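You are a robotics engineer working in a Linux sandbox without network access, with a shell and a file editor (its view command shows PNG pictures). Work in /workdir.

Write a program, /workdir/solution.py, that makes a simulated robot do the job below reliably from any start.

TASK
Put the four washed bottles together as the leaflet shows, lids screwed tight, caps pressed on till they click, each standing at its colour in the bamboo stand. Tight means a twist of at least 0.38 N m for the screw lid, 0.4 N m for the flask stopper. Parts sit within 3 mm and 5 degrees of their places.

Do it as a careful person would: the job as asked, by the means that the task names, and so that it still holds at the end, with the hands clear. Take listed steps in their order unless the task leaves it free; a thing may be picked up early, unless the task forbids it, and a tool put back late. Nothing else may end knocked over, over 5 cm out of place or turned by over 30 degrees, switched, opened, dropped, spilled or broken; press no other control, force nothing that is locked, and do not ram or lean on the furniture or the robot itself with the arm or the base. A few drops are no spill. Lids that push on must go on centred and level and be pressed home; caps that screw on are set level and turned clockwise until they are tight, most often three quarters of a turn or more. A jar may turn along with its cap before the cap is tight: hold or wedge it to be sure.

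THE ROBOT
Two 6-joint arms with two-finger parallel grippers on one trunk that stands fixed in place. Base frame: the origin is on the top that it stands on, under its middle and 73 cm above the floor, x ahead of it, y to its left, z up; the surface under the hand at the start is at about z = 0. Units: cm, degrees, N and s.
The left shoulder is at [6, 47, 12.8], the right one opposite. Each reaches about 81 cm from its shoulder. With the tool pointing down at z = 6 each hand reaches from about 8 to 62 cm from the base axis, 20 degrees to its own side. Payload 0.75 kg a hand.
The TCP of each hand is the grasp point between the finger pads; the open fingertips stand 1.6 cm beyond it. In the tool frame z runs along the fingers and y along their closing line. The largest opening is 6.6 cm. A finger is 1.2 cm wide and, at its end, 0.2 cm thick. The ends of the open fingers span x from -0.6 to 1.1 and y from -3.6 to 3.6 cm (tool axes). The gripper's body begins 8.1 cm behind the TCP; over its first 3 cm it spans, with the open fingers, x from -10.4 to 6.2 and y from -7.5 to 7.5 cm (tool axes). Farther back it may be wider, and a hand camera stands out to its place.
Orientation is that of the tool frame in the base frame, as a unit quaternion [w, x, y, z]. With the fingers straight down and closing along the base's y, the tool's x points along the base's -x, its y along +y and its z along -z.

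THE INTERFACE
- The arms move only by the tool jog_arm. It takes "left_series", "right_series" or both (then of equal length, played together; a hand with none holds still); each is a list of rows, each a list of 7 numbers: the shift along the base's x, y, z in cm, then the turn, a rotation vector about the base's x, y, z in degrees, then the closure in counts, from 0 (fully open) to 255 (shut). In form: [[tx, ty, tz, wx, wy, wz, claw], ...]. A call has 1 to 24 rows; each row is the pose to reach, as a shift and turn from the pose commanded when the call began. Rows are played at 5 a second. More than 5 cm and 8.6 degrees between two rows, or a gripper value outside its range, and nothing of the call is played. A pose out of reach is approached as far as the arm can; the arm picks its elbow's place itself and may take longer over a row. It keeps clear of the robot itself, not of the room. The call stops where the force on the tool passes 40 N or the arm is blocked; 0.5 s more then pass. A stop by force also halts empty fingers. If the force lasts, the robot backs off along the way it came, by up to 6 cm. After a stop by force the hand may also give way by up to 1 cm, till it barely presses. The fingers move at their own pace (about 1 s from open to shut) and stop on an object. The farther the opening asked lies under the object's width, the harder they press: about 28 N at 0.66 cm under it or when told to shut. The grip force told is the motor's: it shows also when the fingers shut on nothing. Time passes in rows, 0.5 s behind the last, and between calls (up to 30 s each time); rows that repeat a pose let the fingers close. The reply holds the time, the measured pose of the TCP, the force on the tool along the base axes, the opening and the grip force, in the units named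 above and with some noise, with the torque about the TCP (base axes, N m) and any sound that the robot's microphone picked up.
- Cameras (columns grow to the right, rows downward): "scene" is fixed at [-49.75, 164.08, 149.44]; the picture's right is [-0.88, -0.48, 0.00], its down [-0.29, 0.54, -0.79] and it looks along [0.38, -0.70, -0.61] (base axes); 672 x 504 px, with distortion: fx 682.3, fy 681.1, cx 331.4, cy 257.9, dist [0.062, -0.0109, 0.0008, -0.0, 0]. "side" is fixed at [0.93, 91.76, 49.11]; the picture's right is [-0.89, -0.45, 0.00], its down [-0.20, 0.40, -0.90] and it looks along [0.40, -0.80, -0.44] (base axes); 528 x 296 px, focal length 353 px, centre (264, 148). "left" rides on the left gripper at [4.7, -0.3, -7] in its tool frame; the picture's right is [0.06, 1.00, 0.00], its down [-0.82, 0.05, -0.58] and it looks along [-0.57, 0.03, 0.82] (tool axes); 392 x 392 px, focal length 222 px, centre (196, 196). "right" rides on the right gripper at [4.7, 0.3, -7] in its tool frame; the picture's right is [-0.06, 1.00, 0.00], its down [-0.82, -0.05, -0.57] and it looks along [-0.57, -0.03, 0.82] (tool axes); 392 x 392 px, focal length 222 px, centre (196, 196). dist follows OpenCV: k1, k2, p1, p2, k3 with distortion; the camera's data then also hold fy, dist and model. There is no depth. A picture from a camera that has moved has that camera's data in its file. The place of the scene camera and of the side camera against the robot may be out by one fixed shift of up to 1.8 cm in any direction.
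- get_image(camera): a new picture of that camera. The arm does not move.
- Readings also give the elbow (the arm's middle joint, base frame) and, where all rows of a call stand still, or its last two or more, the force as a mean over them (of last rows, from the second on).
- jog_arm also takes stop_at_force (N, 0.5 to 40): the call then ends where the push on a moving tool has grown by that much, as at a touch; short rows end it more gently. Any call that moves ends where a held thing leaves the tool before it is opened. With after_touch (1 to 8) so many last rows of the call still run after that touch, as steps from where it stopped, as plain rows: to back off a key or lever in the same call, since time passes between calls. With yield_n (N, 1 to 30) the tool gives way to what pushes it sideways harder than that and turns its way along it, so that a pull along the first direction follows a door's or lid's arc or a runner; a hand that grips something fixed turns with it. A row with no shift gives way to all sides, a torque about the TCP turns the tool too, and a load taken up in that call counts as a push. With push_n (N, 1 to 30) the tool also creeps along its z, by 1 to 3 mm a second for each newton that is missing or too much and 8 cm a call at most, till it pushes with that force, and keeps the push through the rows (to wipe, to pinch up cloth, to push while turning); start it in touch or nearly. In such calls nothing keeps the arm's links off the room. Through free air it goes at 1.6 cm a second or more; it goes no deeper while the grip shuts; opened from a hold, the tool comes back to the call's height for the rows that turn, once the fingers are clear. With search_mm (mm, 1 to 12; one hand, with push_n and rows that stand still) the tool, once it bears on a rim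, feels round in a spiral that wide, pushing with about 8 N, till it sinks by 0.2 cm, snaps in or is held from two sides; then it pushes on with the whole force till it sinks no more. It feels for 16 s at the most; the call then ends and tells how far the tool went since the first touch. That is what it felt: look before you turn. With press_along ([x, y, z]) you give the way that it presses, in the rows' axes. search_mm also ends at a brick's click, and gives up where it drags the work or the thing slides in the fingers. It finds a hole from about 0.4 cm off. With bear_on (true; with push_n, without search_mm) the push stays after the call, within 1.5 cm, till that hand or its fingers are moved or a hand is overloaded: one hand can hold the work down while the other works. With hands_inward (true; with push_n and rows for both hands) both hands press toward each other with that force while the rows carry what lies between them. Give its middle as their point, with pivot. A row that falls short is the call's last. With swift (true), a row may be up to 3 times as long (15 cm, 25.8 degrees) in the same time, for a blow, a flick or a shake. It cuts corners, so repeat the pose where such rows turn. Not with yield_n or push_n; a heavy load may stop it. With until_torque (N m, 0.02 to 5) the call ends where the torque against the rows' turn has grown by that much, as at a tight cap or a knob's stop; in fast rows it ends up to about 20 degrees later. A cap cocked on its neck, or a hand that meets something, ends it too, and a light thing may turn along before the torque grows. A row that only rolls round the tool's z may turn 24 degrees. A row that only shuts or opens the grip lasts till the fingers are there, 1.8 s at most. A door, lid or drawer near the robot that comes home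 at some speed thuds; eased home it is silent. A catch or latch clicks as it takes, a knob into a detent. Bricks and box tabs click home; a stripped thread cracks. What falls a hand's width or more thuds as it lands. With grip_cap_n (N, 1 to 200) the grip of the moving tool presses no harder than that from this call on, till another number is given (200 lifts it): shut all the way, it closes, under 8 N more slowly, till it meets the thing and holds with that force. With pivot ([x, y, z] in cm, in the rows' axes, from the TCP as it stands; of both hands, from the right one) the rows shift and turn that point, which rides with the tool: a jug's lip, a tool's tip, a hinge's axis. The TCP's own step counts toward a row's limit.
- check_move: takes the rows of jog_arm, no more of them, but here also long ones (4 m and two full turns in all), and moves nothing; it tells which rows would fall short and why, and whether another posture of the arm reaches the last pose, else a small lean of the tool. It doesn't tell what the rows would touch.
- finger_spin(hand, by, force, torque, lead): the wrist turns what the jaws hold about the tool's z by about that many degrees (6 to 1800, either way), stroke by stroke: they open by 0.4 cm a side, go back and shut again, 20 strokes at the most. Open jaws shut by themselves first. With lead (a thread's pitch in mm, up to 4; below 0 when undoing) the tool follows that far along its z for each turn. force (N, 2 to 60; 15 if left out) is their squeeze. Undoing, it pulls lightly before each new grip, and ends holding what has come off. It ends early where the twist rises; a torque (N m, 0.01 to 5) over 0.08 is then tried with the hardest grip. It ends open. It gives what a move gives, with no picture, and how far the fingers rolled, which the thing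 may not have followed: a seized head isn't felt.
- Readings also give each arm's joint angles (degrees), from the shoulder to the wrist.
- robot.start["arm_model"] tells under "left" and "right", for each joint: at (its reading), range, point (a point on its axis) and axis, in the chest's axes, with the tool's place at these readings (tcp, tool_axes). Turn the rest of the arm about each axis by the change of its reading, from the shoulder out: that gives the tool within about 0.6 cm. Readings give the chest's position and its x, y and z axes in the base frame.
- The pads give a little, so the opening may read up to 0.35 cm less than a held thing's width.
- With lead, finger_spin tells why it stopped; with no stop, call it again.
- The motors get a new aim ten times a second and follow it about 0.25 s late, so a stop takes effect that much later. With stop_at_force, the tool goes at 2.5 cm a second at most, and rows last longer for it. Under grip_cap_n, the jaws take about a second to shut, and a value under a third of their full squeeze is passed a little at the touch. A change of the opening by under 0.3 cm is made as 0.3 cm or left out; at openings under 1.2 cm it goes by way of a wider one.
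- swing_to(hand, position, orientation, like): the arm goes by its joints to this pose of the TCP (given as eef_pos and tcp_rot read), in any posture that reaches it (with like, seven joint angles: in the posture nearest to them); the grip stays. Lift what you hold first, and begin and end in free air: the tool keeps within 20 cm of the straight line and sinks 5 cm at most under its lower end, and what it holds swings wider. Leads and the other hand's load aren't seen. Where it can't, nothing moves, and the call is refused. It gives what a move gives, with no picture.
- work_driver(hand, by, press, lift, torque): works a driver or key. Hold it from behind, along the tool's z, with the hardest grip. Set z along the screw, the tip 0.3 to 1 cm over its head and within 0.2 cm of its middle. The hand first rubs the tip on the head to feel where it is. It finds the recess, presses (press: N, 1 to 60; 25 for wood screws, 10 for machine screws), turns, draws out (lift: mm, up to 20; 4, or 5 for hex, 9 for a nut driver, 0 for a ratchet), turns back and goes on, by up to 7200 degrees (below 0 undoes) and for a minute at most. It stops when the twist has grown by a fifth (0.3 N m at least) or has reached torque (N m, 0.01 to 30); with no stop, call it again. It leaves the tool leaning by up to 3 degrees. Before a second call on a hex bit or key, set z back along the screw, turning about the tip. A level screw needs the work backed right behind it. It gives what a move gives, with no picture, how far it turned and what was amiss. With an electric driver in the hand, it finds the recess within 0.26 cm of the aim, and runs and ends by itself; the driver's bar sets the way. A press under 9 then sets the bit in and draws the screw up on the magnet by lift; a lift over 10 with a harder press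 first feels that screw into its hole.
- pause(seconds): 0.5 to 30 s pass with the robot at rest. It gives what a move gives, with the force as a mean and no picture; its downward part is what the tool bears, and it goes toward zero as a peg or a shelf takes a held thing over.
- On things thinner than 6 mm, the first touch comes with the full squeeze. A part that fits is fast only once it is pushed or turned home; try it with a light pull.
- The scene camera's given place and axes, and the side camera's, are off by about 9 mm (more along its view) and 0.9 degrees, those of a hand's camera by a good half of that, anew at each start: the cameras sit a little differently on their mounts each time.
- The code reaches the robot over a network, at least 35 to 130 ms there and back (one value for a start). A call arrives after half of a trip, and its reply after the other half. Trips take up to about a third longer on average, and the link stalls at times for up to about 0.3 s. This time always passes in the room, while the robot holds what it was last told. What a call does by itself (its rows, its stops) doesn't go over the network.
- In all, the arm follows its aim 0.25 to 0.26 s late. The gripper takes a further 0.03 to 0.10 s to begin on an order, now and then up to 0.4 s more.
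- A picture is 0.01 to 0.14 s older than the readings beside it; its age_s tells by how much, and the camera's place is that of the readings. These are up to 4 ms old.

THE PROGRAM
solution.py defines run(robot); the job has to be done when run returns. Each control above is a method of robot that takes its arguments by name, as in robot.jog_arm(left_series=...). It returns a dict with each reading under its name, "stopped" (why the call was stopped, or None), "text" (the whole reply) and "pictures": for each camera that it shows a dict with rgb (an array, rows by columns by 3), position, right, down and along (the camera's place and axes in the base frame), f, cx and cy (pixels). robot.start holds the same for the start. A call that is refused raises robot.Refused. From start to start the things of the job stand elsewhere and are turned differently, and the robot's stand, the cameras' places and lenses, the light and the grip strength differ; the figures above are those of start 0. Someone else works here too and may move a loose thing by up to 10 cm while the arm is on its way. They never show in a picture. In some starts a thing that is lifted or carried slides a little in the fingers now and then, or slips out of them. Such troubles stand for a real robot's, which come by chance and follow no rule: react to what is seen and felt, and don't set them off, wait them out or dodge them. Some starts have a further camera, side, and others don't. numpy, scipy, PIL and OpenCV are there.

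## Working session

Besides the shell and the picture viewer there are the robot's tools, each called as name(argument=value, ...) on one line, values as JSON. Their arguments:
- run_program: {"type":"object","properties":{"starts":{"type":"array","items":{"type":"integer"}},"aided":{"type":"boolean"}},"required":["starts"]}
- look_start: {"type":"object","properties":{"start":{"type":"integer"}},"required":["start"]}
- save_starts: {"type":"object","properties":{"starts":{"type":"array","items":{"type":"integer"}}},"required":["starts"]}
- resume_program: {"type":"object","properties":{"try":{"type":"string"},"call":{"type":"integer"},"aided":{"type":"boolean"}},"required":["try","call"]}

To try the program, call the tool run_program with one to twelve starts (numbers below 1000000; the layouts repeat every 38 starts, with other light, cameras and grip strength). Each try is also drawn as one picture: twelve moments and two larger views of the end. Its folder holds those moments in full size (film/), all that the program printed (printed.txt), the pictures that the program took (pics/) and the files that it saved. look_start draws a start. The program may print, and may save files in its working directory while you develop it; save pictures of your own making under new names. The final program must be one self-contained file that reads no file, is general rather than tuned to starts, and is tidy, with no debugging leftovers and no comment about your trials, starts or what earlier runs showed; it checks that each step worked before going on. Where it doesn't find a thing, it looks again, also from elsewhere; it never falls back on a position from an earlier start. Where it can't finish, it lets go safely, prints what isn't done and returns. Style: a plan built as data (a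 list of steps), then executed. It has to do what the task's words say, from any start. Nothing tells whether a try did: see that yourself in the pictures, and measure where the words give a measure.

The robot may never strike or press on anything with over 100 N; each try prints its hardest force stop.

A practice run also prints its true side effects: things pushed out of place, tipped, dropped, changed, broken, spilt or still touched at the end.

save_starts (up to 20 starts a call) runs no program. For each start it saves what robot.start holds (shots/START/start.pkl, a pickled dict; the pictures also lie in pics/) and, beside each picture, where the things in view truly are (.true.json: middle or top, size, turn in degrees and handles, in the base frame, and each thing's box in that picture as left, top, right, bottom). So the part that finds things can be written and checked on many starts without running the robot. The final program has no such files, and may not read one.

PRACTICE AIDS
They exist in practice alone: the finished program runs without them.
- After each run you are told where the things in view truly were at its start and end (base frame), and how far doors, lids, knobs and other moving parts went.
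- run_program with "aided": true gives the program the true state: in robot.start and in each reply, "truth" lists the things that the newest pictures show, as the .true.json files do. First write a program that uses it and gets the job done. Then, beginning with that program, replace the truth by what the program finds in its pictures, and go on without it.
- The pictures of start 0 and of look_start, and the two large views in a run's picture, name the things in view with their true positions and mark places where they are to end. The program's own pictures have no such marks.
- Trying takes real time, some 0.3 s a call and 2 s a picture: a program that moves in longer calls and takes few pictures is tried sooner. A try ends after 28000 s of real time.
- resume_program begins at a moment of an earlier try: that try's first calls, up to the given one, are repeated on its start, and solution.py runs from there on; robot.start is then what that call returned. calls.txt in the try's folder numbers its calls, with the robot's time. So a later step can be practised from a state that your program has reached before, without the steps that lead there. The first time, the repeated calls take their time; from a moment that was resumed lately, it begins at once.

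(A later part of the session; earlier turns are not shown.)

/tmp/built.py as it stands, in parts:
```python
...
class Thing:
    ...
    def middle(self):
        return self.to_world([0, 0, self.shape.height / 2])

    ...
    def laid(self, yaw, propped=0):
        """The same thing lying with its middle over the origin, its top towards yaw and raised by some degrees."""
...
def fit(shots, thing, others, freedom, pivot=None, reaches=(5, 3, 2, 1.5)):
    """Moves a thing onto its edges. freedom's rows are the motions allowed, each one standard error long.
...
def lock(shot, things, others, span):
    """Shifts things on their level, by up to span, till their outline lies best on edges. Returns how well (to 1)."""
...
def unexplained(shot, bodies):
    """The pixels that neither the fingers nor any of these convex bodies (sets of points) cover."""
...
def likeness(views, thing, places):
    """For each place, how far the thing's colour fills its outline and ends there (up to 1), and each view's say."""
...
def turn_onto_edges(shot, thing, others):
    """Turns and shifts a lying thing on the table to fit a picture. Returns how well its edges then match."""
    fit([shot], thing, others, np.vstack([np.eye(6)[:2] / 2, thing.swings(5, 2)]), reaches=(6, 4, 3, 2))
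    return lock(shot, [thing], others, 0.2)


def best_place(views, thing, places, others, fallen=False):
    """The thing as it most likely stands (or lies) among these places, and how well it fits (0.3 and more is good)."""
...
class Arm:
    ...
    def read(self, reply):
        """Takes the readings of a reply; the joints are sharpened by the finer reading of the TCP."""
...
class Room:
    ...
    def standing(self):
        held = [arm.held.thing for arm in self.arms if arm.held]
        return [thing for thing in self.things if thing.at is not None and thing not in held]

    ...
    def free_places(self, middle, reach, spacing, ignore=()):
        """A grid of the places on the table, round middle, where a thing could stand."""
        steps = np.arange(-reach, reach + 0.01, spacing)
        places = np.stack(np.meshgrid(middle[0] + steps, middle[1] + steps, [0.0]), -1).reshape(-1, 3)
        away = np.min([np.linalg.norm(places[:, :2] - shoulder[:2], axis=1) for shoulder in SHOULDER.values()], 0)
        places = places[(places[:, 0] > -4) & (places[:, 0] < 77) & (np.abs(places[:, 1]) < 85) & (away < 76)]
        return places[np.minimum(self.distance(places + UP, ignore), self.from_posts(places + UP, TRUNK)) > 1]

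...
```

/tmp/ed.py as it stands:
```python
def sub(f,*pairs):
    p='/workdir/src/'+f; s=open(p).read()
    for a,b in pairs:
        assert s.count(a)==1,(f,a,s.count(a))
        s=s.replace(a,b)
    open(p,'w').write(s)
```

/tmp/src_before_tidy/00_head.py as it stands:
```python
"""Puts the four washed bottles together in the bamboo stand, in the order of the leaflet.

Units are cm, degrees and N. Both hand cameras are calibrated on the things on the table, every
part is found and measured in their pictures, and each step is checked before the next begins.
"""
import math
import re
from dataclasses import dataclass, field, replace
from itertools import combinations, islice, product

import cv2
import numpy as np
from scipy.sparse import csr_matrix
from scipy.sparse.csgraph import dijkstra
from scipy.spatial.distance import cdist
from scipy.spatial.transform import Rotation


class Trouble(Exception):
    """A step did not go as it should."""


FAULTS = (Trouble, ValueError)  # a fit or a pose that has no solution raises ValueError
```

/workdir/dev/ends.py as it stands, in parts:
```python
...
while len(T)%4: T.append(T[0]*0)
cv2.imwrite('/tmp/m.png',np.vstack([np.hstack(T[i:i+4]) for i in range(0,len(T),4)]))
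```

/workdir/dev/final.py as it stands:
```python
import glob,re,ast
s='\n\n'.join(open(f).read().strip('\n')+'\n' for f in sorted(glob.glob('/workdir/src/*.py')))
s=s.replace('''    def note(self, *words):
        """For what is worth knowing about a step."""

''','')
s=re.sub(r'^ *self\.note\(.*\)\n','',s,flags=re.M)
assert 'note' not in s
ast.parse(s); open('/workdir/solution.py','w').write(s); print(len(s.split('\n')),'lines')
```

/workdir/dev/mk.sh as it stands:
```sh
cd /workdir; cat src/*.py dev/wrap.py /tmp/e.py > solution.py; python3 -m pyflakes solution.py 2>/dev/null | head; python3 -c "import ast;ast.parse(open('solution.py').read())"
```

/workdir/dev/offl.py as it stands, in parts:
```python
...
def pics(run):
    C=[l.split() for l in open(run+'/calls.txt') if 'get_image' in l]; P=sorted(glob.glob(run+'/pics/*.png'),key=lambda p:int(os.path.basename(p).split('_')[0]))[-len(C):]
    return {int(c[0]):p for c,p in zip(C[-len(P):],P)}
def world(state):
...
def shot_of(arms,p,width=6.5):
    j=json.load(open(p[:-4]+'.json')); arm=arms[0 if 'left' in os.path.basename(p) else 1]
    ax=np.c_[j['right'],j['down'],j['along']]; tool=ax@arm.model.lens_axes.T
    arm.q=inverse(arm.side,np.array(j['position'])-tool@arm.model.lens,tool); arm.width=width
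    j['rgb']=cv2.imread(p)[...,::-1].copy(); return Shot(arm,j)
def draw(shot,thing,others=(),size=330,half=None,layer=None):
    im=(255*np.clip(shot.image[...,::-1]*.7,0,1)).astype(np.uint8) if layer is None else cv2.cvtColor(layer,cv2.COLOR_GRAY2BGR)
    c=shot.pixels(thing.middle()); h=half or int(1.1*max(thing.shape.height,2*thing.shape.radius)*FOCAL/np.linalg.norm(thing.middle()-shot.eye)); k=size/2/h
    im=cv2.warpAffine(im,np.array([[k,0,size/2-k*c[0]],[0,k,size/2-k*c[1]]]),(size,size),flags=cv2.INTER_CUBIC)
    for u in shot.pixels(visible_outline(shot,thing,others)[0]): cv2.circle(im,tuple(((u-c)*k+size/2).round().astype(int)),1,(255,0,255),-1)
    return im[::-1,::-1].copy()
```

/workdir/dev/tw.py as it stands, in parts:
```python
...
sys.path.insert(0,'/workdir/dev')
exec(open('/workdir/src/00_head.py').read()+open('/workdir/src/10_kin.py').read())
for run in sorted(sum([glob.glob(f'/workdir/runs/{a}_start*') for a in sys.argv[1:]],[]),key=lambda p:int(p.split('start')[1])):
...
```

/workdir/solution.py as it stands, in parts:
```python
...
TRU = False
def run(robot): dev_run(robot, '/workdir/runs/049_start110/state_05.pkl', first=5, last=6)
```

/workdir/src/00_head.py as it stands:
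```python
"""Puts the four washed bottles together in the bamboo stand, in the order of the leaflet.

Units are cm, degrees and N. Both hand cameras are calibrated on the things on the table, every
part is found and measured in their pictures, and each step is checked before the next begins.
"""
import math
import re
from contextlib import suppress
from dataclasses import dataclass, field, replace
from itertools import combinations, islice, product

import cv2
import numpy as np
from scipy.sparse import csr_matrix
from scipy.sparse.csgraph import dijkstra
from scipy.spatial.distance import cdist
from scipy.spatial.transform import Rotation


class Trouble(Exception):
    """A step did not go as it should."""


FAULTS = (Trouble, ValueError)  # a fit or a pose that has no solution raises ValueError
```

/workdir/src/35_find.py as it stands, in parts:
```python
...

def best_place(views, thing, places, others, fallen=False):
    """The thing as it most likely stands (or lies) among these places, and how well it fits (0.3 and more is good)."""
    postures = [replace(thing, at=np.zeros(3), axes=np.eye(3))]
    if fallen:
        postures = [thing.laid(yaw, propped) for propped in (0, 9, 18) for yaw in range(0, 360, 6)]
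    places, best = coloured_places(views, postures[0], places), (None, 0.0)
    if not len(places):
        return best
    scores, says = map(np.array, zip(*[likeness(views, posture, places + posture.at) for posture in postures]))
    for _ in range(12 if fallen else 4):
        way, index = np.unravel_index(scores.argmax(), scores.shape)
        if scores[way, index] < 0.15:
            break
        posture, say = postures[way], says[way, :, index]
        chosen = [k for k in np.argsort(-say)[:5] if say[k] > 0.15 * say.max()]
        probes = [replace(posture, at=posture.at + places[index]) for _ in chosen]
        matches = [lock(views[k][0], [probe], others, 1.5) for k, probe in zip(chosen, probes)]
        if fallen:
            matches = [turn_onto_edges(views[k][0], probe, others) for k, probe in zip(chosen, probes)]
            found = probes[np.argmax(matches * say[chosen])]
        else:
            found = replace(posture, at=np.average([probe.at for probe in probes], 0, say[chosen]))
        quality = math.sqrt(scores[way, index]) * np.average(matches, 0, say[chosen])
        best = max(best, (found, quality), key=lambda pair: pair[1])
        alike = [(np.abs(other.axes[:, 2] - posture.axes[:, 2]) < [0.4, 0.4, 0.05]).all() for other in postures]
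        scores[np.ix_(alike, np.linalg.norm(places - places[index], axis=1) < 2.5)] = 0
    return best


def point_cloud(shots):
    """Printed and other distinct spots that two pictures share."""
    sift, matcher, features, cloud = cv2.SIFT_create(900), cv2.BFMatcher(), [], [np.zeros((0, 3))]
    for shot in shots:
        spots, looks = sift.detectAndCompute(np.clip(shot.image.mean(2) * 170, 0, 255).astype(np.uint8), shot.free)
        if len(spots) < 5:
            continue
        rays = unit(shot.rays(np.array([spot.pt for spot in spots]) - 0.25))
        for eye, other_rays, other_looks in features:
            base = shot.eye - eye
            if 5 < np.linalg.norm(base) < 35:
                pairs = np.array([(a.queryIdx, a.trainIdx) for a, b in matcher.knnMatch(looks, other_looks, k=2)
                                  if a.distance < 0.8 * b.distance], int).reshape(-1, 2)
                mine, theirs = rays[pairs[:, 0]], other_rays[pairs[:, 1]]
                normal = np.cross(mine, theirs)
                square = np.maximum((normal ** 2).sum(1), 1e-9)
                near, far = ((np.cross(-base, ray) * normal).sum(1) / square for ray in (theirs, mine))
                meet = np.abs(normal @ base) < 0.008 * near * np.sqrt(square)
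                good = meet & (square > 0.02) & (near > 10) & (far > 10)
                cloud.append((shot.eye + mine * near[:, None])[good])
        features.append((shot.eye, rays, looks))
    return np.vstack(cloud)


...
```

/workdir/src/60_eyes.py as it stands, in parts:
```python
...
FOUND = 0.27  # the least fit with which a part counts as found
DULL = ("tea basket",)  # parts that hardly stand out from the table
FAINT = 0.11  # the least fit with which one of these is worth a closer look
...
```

```bash
cd /workdir; cat > /tmp/t1.py <<'E'
exec(open('/workdir/dev/offl.py').read())
arms,room,T=world('runs/049_start110/state_05.pkl'); P=pics('runs/051_start110')
part=T['tea basket']; part.at=None
bodies=room.bodies(); others=room.standing()
shots=[shot_of(arms,P[n],6.39) for n in (187,189,191)]
views=[(s,unexplained(s,bodies)) for s in shots]; places=room.free_places([47.8,26.7],5,.35)
f,q=best_place(views,part,places,others,True); print(np.round(f.middle(),1),np.round(f.axes[:,2],2),round(q,3))
L=part.laid(30); L=replace(L,at=L.at+[47.9,26.7,0]); F=[]
for s,v in zip(shots,views):
    sc,say=likeness([v],replace(L,at=np.zeros(3)),L.at[None])
    p=replace(L); m=lock(s,[p],others,1.0); m2=turn_onto_edges(s,p,others); c,sh,_=fit([s],p,others,np.diag([.3,.3,.2,0,0,0])[:3],p.middle(),(3,2,1.5))
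    print('   ',round(np.linalg.norm(s.eye-L.middle())),np.round([sc[0],say[0,0],m,m2,c,sh],2),np.round(p.middle(),1)); F.append(p)
cv2.imwrite('/tmp/m.png',np.vstack([np.hstack([draw(s,f,layer=g(s,v[1])) for s,v in zip(shots,views)]) for g in (lambda s,m:None,lambda s,m:np.maximum(s.tints['plain']*m,100*(1-m)).astype(np.uint8))]))
E
python3 /tmp/t1.py
```

```text
[47.9 26.7  2.1] [0.85 0.48 0.22] 0.163
    16 [ 0.66  1.    0.19  0.3  91.86  0.66] [47.9 26.6  1.7]
    16 [ 0.65  1.    0.24  0.29 83.14  0.6 ] [47.9 26.7  1.7]
    16 [ 0.63  1.    0.21  0.27 91.31  0.62] [47.8 26.6  1.8]
```

View /tmp/m.png

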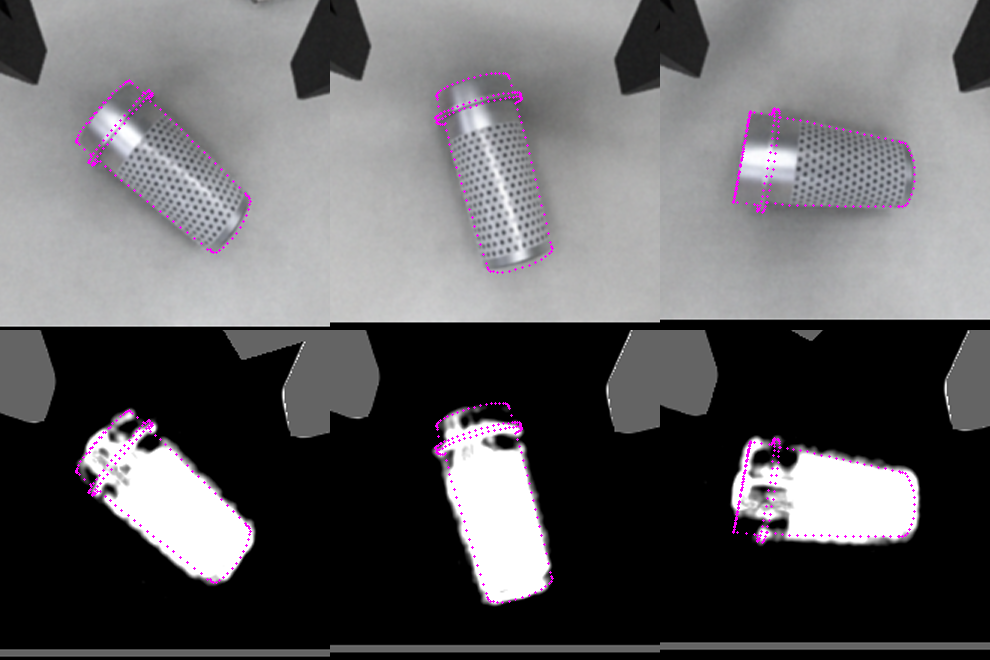

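```bash
cd /workdir; cat > /tmp/t4.py <<'E'
exec(open('/workdir/dev/offl.py').read())
import inspect
arms,room,T=world('runs/049_start110/state_05.pkl'); P=pics('runs/051_start110')
part=T['tea basket']; part.at=None
bodies=room.bodies(); others=room.standing()
src=open('src/35_find.py').read(); a=src.index('def best_place'); b=src.index('def point_cloud')
exec(src[a:b].replace("        best = max(best, (found","        print(np.round(posture.axes[:,2],2),np.round(places[index],1),round(scores[way,index],2),np.round(matches,2),np.round(found.middle(),1),np.round(found.axes[:,2],2))\n        best = max(best, (found"))
shots=[shot_of(arms,P[n],6.39) for n in (187,189,191)]
views=[(s,unexplained(s,bodies)) for s in shots]; places=room.free_places([47.8,26.7],5,.35)
f,q=best_place(views,part,places,others,True); print(np.round(f.middle(),1),np.round(f.axes[:,2],2),round(q,3))
E
python3 /tmp/t4.py
```

```text
[-0.83 -0.37  0.42] [48.  26.9  0. ] 0.87 [0.09 0.06 0.12] [47.6 27.5  2.8] [-0.82 -0.39  0.43]
[0.67 0.61 0.42] [47.7 26.9  0. ] 0.83 [0.14 0.1  0.11] [48.2 26.3  2.4] [0.74 0.59 0.33]
[-0.94 -0.2   0.28] [48.  26.6  0. ] 0.8 [0.08 0.09 0.15] [47.9 26.4  2.2] [-0.94 -0.21  0.25]
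[0.78 0.57 0.28] [47.7 26.9  0. ] 0.8 [0.14 0.12 0.29] [47.9 26.7  2.1] [0.85 0.48 0.22]
[0.94 0.31 0.12] [47.3 26.2  0. ] 0.79 [0.12 0.15 0.12] [48.  26.1  1.7] [0.95 0.3  0.11]
[-0.86 -0.5   0.12] [48.4 26.9  0. ] 0.75 [0.16 0.09 0.18] [48.1 26.   1.9] [-0.87 -0.47  0.15]
[0.89 0.19 0.42] [48.  26.9  0. ] 0.71 [0.09 0.12 0.08] [48.  26.   2.5] [0.91 0.23 0.36]
[-0.71 -0.64  0.28] [47.7 26.9  0. ] 0.7 [0.13 0.09 0.11] [47.9 26.6  2.3] [-0.7  -0.66  0.28]
[0.66 0.74 0.12] [47.3 25.9  0. ] 0.7 [0.09 0.13 0.04] [47.7 26.9  1.6] [0.63 0.77 0.08]
[0.96 0.1  0.28] [47.  25.9  0. ] 0.68 [0.1  0.09 0.13] [48.  26.   2.2] [0.95 0.16 0.26]
[-0.9   0.09  0.42] [48.4 26.6  0. ] 0.61 [0.09 0.09 0.09] [48.4 25.8  2.6] [-0.92  0.11  0.38]
[-0.99  0.    0.12] [49.4 26.9  0. ] 0.6 [0.06 0.11 0.07] [50.  26.6  1.7] [-1.    0.04  0.09]
[47.9 26.7  2.1] [0.85 0.48 0.22] 0.163
```

```bash
cd /workdir; python3 - <<'E'
exec(open('/tmp/ed.py').read())
sub('35_find.py',
('''        probes = [replace(posture, at=posture.at + places[index]) for _ in chosen]
        matches''','''        alike = [(np.abs(other.axes[:, 2] - posture.axes[:, 2]) < [0.4, 0.4, 0.05]).all() for other in postures]
        if fallen:
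            posture = max(compress(postures, alike), key=lambda other: lock(
                views[chosen[0]][0], [replace(other, at=other.at + places[index])], others, 1.5))
        probes = [replace(posture, at=posture.at + places[index]) for _ in chosen]
        matches'''),
('''        alike = [(np.abs(other.axes[:, 2] - posture.axes[:, 2]) < [0.4, 0.4, 0.05]).all() for other in postures]
        scores[np.ix_''','''        scores[np.ix_'''))
sub('00_head.py',('import combinations, islice','import combinations, compress, islice'))
E
time python3 /tmp/t4.py
cat > /tmp/t5.py <<'E'
exec(open('/workdir/dev/offl.py').read())
arms,room,T=world('runs/049_start110/state_05.pkl')
part=T['tea basket']; part.at=None
bodies=room.bodies(); others=room.standing()
for run,sets in (('050',((187,189,191),(191,),(175,),(562,564,566),(177,),(177,179,181))),('051',((187,),(189,),(191,),(177,179,181)))):
  P=pics(f'runs/{run}_start110')
  for ns in sets:
    views=[(s,unexplained(s,bodies)) for s in [shot_of(arms,P[n]) for n in ns]]; places=room.free_places([47,26],5,.35)
    f,q=best_place(views,part,places,others,True); print(run,ns,f and np.round(f.middle(),1),f and np.round(f.axes[:,2],2),round(q,3))
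E
python3 /tmp/t5.py
```

```text
[-0.67 -0.61  0.42] [48.  26.9  0. ] 0.87 [0.09 0.14 0.12] [47.8 27.2  2.6] [-0.68 -0.62  0.39]
[0.83 0.37 0.42] [47.7 26.9  0. ] 0.83 [0.12 0.15 0.1 ] [48.1 26.1  2.5] [0.84 0.41 0.35]
[-0.88 -0.39  0.28] [48.  26.6  0. ] 0.8 [0.12 0.11 0.18] [48.1 25.9  2.2] [-0.86 -0.44  0.25]
[0.83 0.48 0.28] [47.7 26.9  0. ] 0.8 [0.28 0.12 0.3 ] [47.8 26.7  2.1] [0.85 0.47 0.22]
[0.86 0.5  0.12] [47.3 26.2  0. ] 0.79 [0.3  0.29 0.27] [47.9 26.6  1.7] [0.89 0.45 0.1 ]
[-0.58 -0.8   0.12] [48.4 26.9  0. ] 0.75 [0.14 0.06 0.09] [48.3 26.2  2. ] [-0.6  -0.78  0.17]
[ 0.9  -0.09  0.42] [48.  26.9  0. ] 0.71 [0.13 0.11 0.05] [48.1 26.7  2.8] [ 0.9  -0.11  0.43]
[-0.88 -0.39  0.28] [47.7 26.9  0. ] 0.7 [0.13 0.11 0.18] [48.  26.1  2.2] [-0.87 -0.42  0.24]
[0.86 0.5  0.12] [47.3 25.9  0. ] 0.7 [0.3  0.29 0.27] [47.9 26.6  1.7] [0.89 0.45 0.1 ]
[0.83 0.48 0.28] [47.  25.9  0. ] 0.68 [0.15 0.3  0.17] [47.8 26.7  2.1] [0.85 0.47 0.22]
[-0.86 -0.28  0.42] [48.4 26.6  0. ] 0.61 [0.12 0.1  0.13] [48.2 26.5  2.8] [-0.86 -0.28  0.43]
[-0.97  0.21  0.12] [49.4 26.9  0. ] 0.6 [0.05 0.04 0.01] [49.8 25.6  1.6] [-0.96  0.26  0.08]
[47.9 26.6  1.7] [0.89 0.45 0.1 ] 0.255
050 (187, 189, 191) [47.9 26.6  1.7] [0.88 0.46 0.1 ] 0.282
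050 (191,) [47.8 26.6  1.7] [0.88 0.45 0.1 ] 0.254
050 (175,) [48.1 26.8  1.8] [0.88 0.45 0.12] 0.405
050 (562, 564, 566) [47.8 26.6  1.7] [0.88 0.46 0.1 ] 0.213
050 (177,) [47.8 26.7  1.8] [0.88 0.46 0.12] 0.232
050 (177, 179, 181) [47.8 26.7  1.7] [0.87 0.48 0.1 ] 0.228
051 (187,) [47.9 26.6  1.7] [0.89 0.45 0.1 ] 0.274
051 (189,) [47.9 26.7  1.7] [0.87 0.48 0.1 ] 0.264
051 (191,) [47.8 26.7  2.1] [0.85 0.47 0.22] 0.27
051 (177, 179, 181) [47.8 26.7  1.7] [0.88 0.47 0.09] 0.227
real	0m3.510s
user	0m3.573s
sys	0m0.150s
```

```bash
cd /workdir; cat /tmp/e.py; sh dev/mk.sh; wc -l solution.py src/*.py; ls runs | tail
```

```text
TRU = False
def run(robot): dev_run(robot, '/workdir/runs/049_start110/state_05.pkl', first=5, last=6)
  2470 solution.py
    26 src/00_head.py
   170 src/10_kin.py
   236 src/20_things.py
   402 src/30_see.py
   145 src/35_find.py
   134 src/40_arm.py
   225 src/50_plan.py
   288 src/60_eyes.py
   245 src/70_hands.py
   495 src/80_job.py
  4836 total
047_start109
047_start110
047_start116
047_start117
047_start129
047_start131
048_start110
049_start110
050_start110
051_start110
```

resume_program(try="047_start110", call=172, aided=true)

```text
start 110: the program ran to its end; ended at 321 s after 64 calls; force stops 0; side effects: none; picture: runs/052_start110/film.png
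truly, at the start (base frame, cm): bamboo bottle stand middle [37.6, -1.3, 1.7], turned -90.0 degrees; infuser bottle middle [52.2, 26.8, 8.0], turned -45.0 degrees; fruit basket middle [27.1, -37.1, 4.9], turned 58.0 degrees; pip sieve middle [41.9, -28.4, 1.3], turned 173.0 degrees; mixer bottle middle [65.2, -36.9, 7.5], turned -6.0 degrees; wire mixing ball middle [15.8, 15.3, 1.8], turned -72.0 degrees; strainer middle [50.0, -44.4, 1.3], turned 140.0 degrees; tea flask middle [58.2, 36.2, 8.3], turned -115.0 degrees; tea basket middle [42.0, 23.8, 3.6], turned -15.0 degrees; filter bottle middle [56.0, -30.8, 8.5], turned 7.0 degrees; filter holder middle [16.1, 7.6, 4.1], turned -65.0 degrees; carbon filter middle [17.3, -54.9, 2.6], turned -31.0 degrees; screw lid middle [18.2, -25.0, 2.3], turned 167.0 degrees; spout cap middle [22.8, 9.7, 1.0], turned 17.0 degrees; screw lid middle [23.2, 25.8, 2.2], turned 66.0 degrees; spout cap middle [14.7, -4.7, 1.0], turned 105.0 degrees
truly, at the end (base frame, cm): bamboo bottle stand middle [37.6, -1.3, 1.7], turned -90.0 degrees; infuser bottle middle [38.0, 12.2, 8.8], turned -68.0 degrees; fruit basket middle [27.1, -37.1, 4.9], turned 58.0 degrees; pip sieve middle [41.9, -28.4, 1.3], turned 173.0 degrees; mixer bottle middle [38.1, 3.1, 8.3], turned 42.0 degrees; wire mixing ball middle [15.8, 15.3, 1.8], turned -72.0 degrees; strainer middle [50.0, -44.4, 1.3], turned 140.0 degrees; tea flask middle [37.9, -5.8, 9.1], turned -162.0 degrees; tea basket middle [37.8, -5.7, 14.9], turned 153.0 degrees; filter bottle middle [37.7, -14.9, 9.3], turned 34.0 degrees; filter holder middle [37.7, -14.9, 14.9], turned -101.0 degrees; carbon filter middle [17.3, -54.9, 2.6], turned -31.0 degrees; screw lid middle [18.2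, -25.0, 2.3], turned 167.0 degrees; spout cap middle [22.8, 9.7, 1.0], turned 17.0 degrees; screw lid middle [23.2, 25.8, 2.2], turned 66.0 degrees; spout cap middle [14.7, -4.7, 1.0], turned 105.0 degrees
```

```bash
cd /workdir; cat runs/052_start110/notes.txt | cut -c1-260 | head -80; cat runs/052_start110/printed.txt | head -20
```

```text
 173  221.2 STEP tea basket
 173  221.2 plan tea basket 6.06 left 40.00 None
 175  222.0 measure tea basket [0.36 -0.05 0.11] 0.04 10.79 0.06 
 177  225.0 search tea basket [44.97 25.87 0.00] [0.00 0.00 1.00] 0.13
 179  228.2 search tea basket [44.72 25.65 0.00] [0.00 0.00 1.00] 0.13
 181  232.9 search tea basket [44.92 25.79 0.00] [0.00 0.00 1.00] 0.13
 184  241.9 search tea basket [44.92 25.79 0.00] [0.00 0.00 1.00] 0.13
 191  257.0 search tea basket [44.68 25.01 1.34] [0.89 0.45 0.10] 0.24
 191  257.0 righting tea basket 4.17 left [0.00 0.00 4.18] [-0.36 -0.18 -0.91] [12.00 6.50 0.00] [0.00 0.00 1.00] [0.15 -0.86 -0.49]
 194  266.5 measure tea basket [0.02 0.06 -0.02] 0.21 70.87 0.43 | true [0.24 0.27 0.11] tilt 84 yaw -55.0
 198  270.1 measure tea basket [0.03 -0.01 0.05] 0.28 100.24 0.57 | true [0.21 0.28 0.06] tilt 84 yaw -55.0
 199  271.4 gripped tea basket 3.26 3.40 [-0.03 -0.07 -0.02]
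 201  272.8 held tea basket [-0.03 0.00 -0.01] [-0.02 0.41 -0.01] 0.70 | true [0.24 0.29 0.07] tilt 84 yaw -56.0
 204  279.8 held tea basket [0.01 -0.00 -0.02] [-0.04 0.12 0.07] 0.66 | true [0.24 0.28 -0.20] tilt 1 yaw -123.0
 206  282.3 set down tea basket [11.94 6.46 0.45] 0.21
 210  286.4 measure tea basket [0.64 -0.77 0.08] 0.25 81.03 0.43 | true [-0.18 1.21 -0.08] tilt 0 yaw -126.0
 210  286.4 plan tea basket 2.46 right 16.00 None
 214  297.1 measure tea basket [-0.73 1.02 -0.13] 0.55 118.68 0.80 | true [0.55 0.19 0.05] tilt 0 yaw -126.0
 218  300.6 measure tea basket [0.04 -0.03 0.07] 0.51 168.83 0.85 | true [0.51 0.22 -0.03] tilt 0 yaw -126.0
 219  302.5 gripped tea basket 3.94 4.10 [0.10 -0.06 -0.28]
 221  303.9 held tea basket [-0.00 -0.06 -0.09] [0.41 1.47 -0.11] 0.94 | true [0.53 0.21 0.00] tilt 2 yaw -126.0
 223  307.8 held tea basket [-0.01 -0.00 0.01] [0.01 -0.08 -0.00] 0.85 | true [0.41 0.35 0.02] tilt 0 yaw 158.0
 223  307.8 rack [0.08 0.05 0.00]
 223  307.8 rack [-0.04 0.00 0.00]
 223  307.8 measure tea flask [-0.02 0.06 -0.11] 0.50 53.18 0.62 | true [0.45 0.19 0.16] tilt 0 yaw -162.0
 229  313.0 held tea basket [0.02 -0.01 -0.01] [0.05 0.15 -0.02] 0.78 | true [0.44 0.26 -0.05] tilt 1 yaw 159.0
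 229  313.0 measure tea flask [-0.01 -0.12 0.12] 0.53 42.30 0.60 | true [0.46 0.31 0.05] tilt 0 yaw -162.0
 232  316.1 lower tea basket [0.00 0.11 -0.04] [5.50 8.40 3.10]
 232  316.1 feel [0.00 0.00] -0.04 0.00
 233  318.1 lower tea basket [0.07 -0.02 0.28] [4.30 5.80 4.10]
 236  320.8 measure tea flask [-0.02 0.02 0.00] 0.55 38.41 0.74 | true [0.48 0.29 0.04] tilt 0 yaw -162.0
 236  320.8 inspect tea basket [-0.08 0.02 0.12] 0.88 0.64 0.83 | true [0.51 0.39 -0.13] tilt 0 yaw 153.0
== state 06b call 236 cpu 14
```

View /workdir/runs/052_start110/film.png

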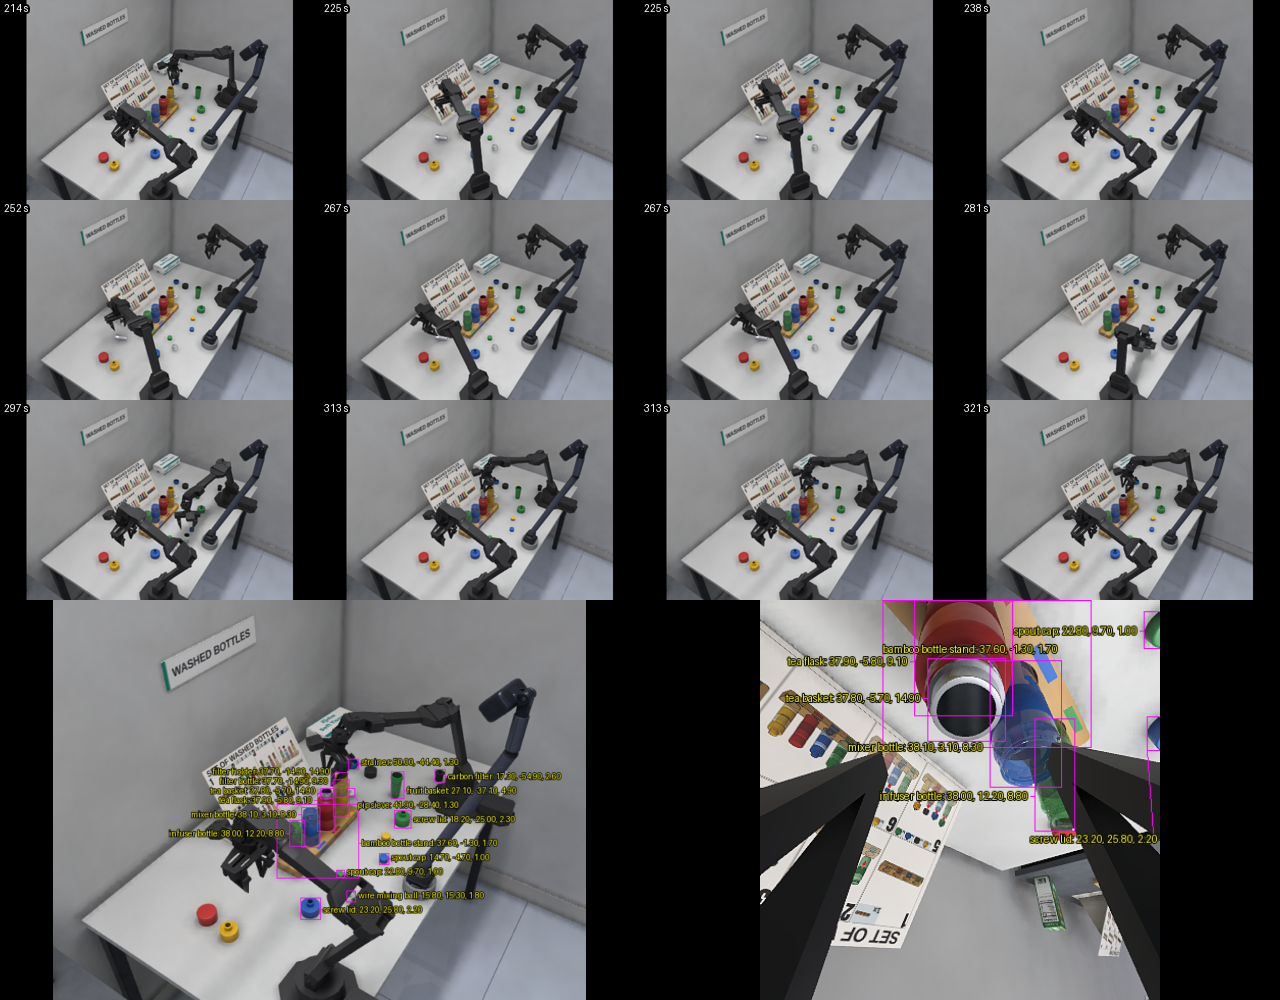

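```bash
cd /workdir; python3 dev/final.py; awk 'length>120' solution.py | wc -l; python3 -c "import solution; print('ok')"; cp solution.py dev/final_v4.py; wc -l solution.py; grep -n -i -E "pickle|open\(|truth|dev_|note\(" solution.py | head
```

```text
2356 lines
0
ok
2355 solution.py
```

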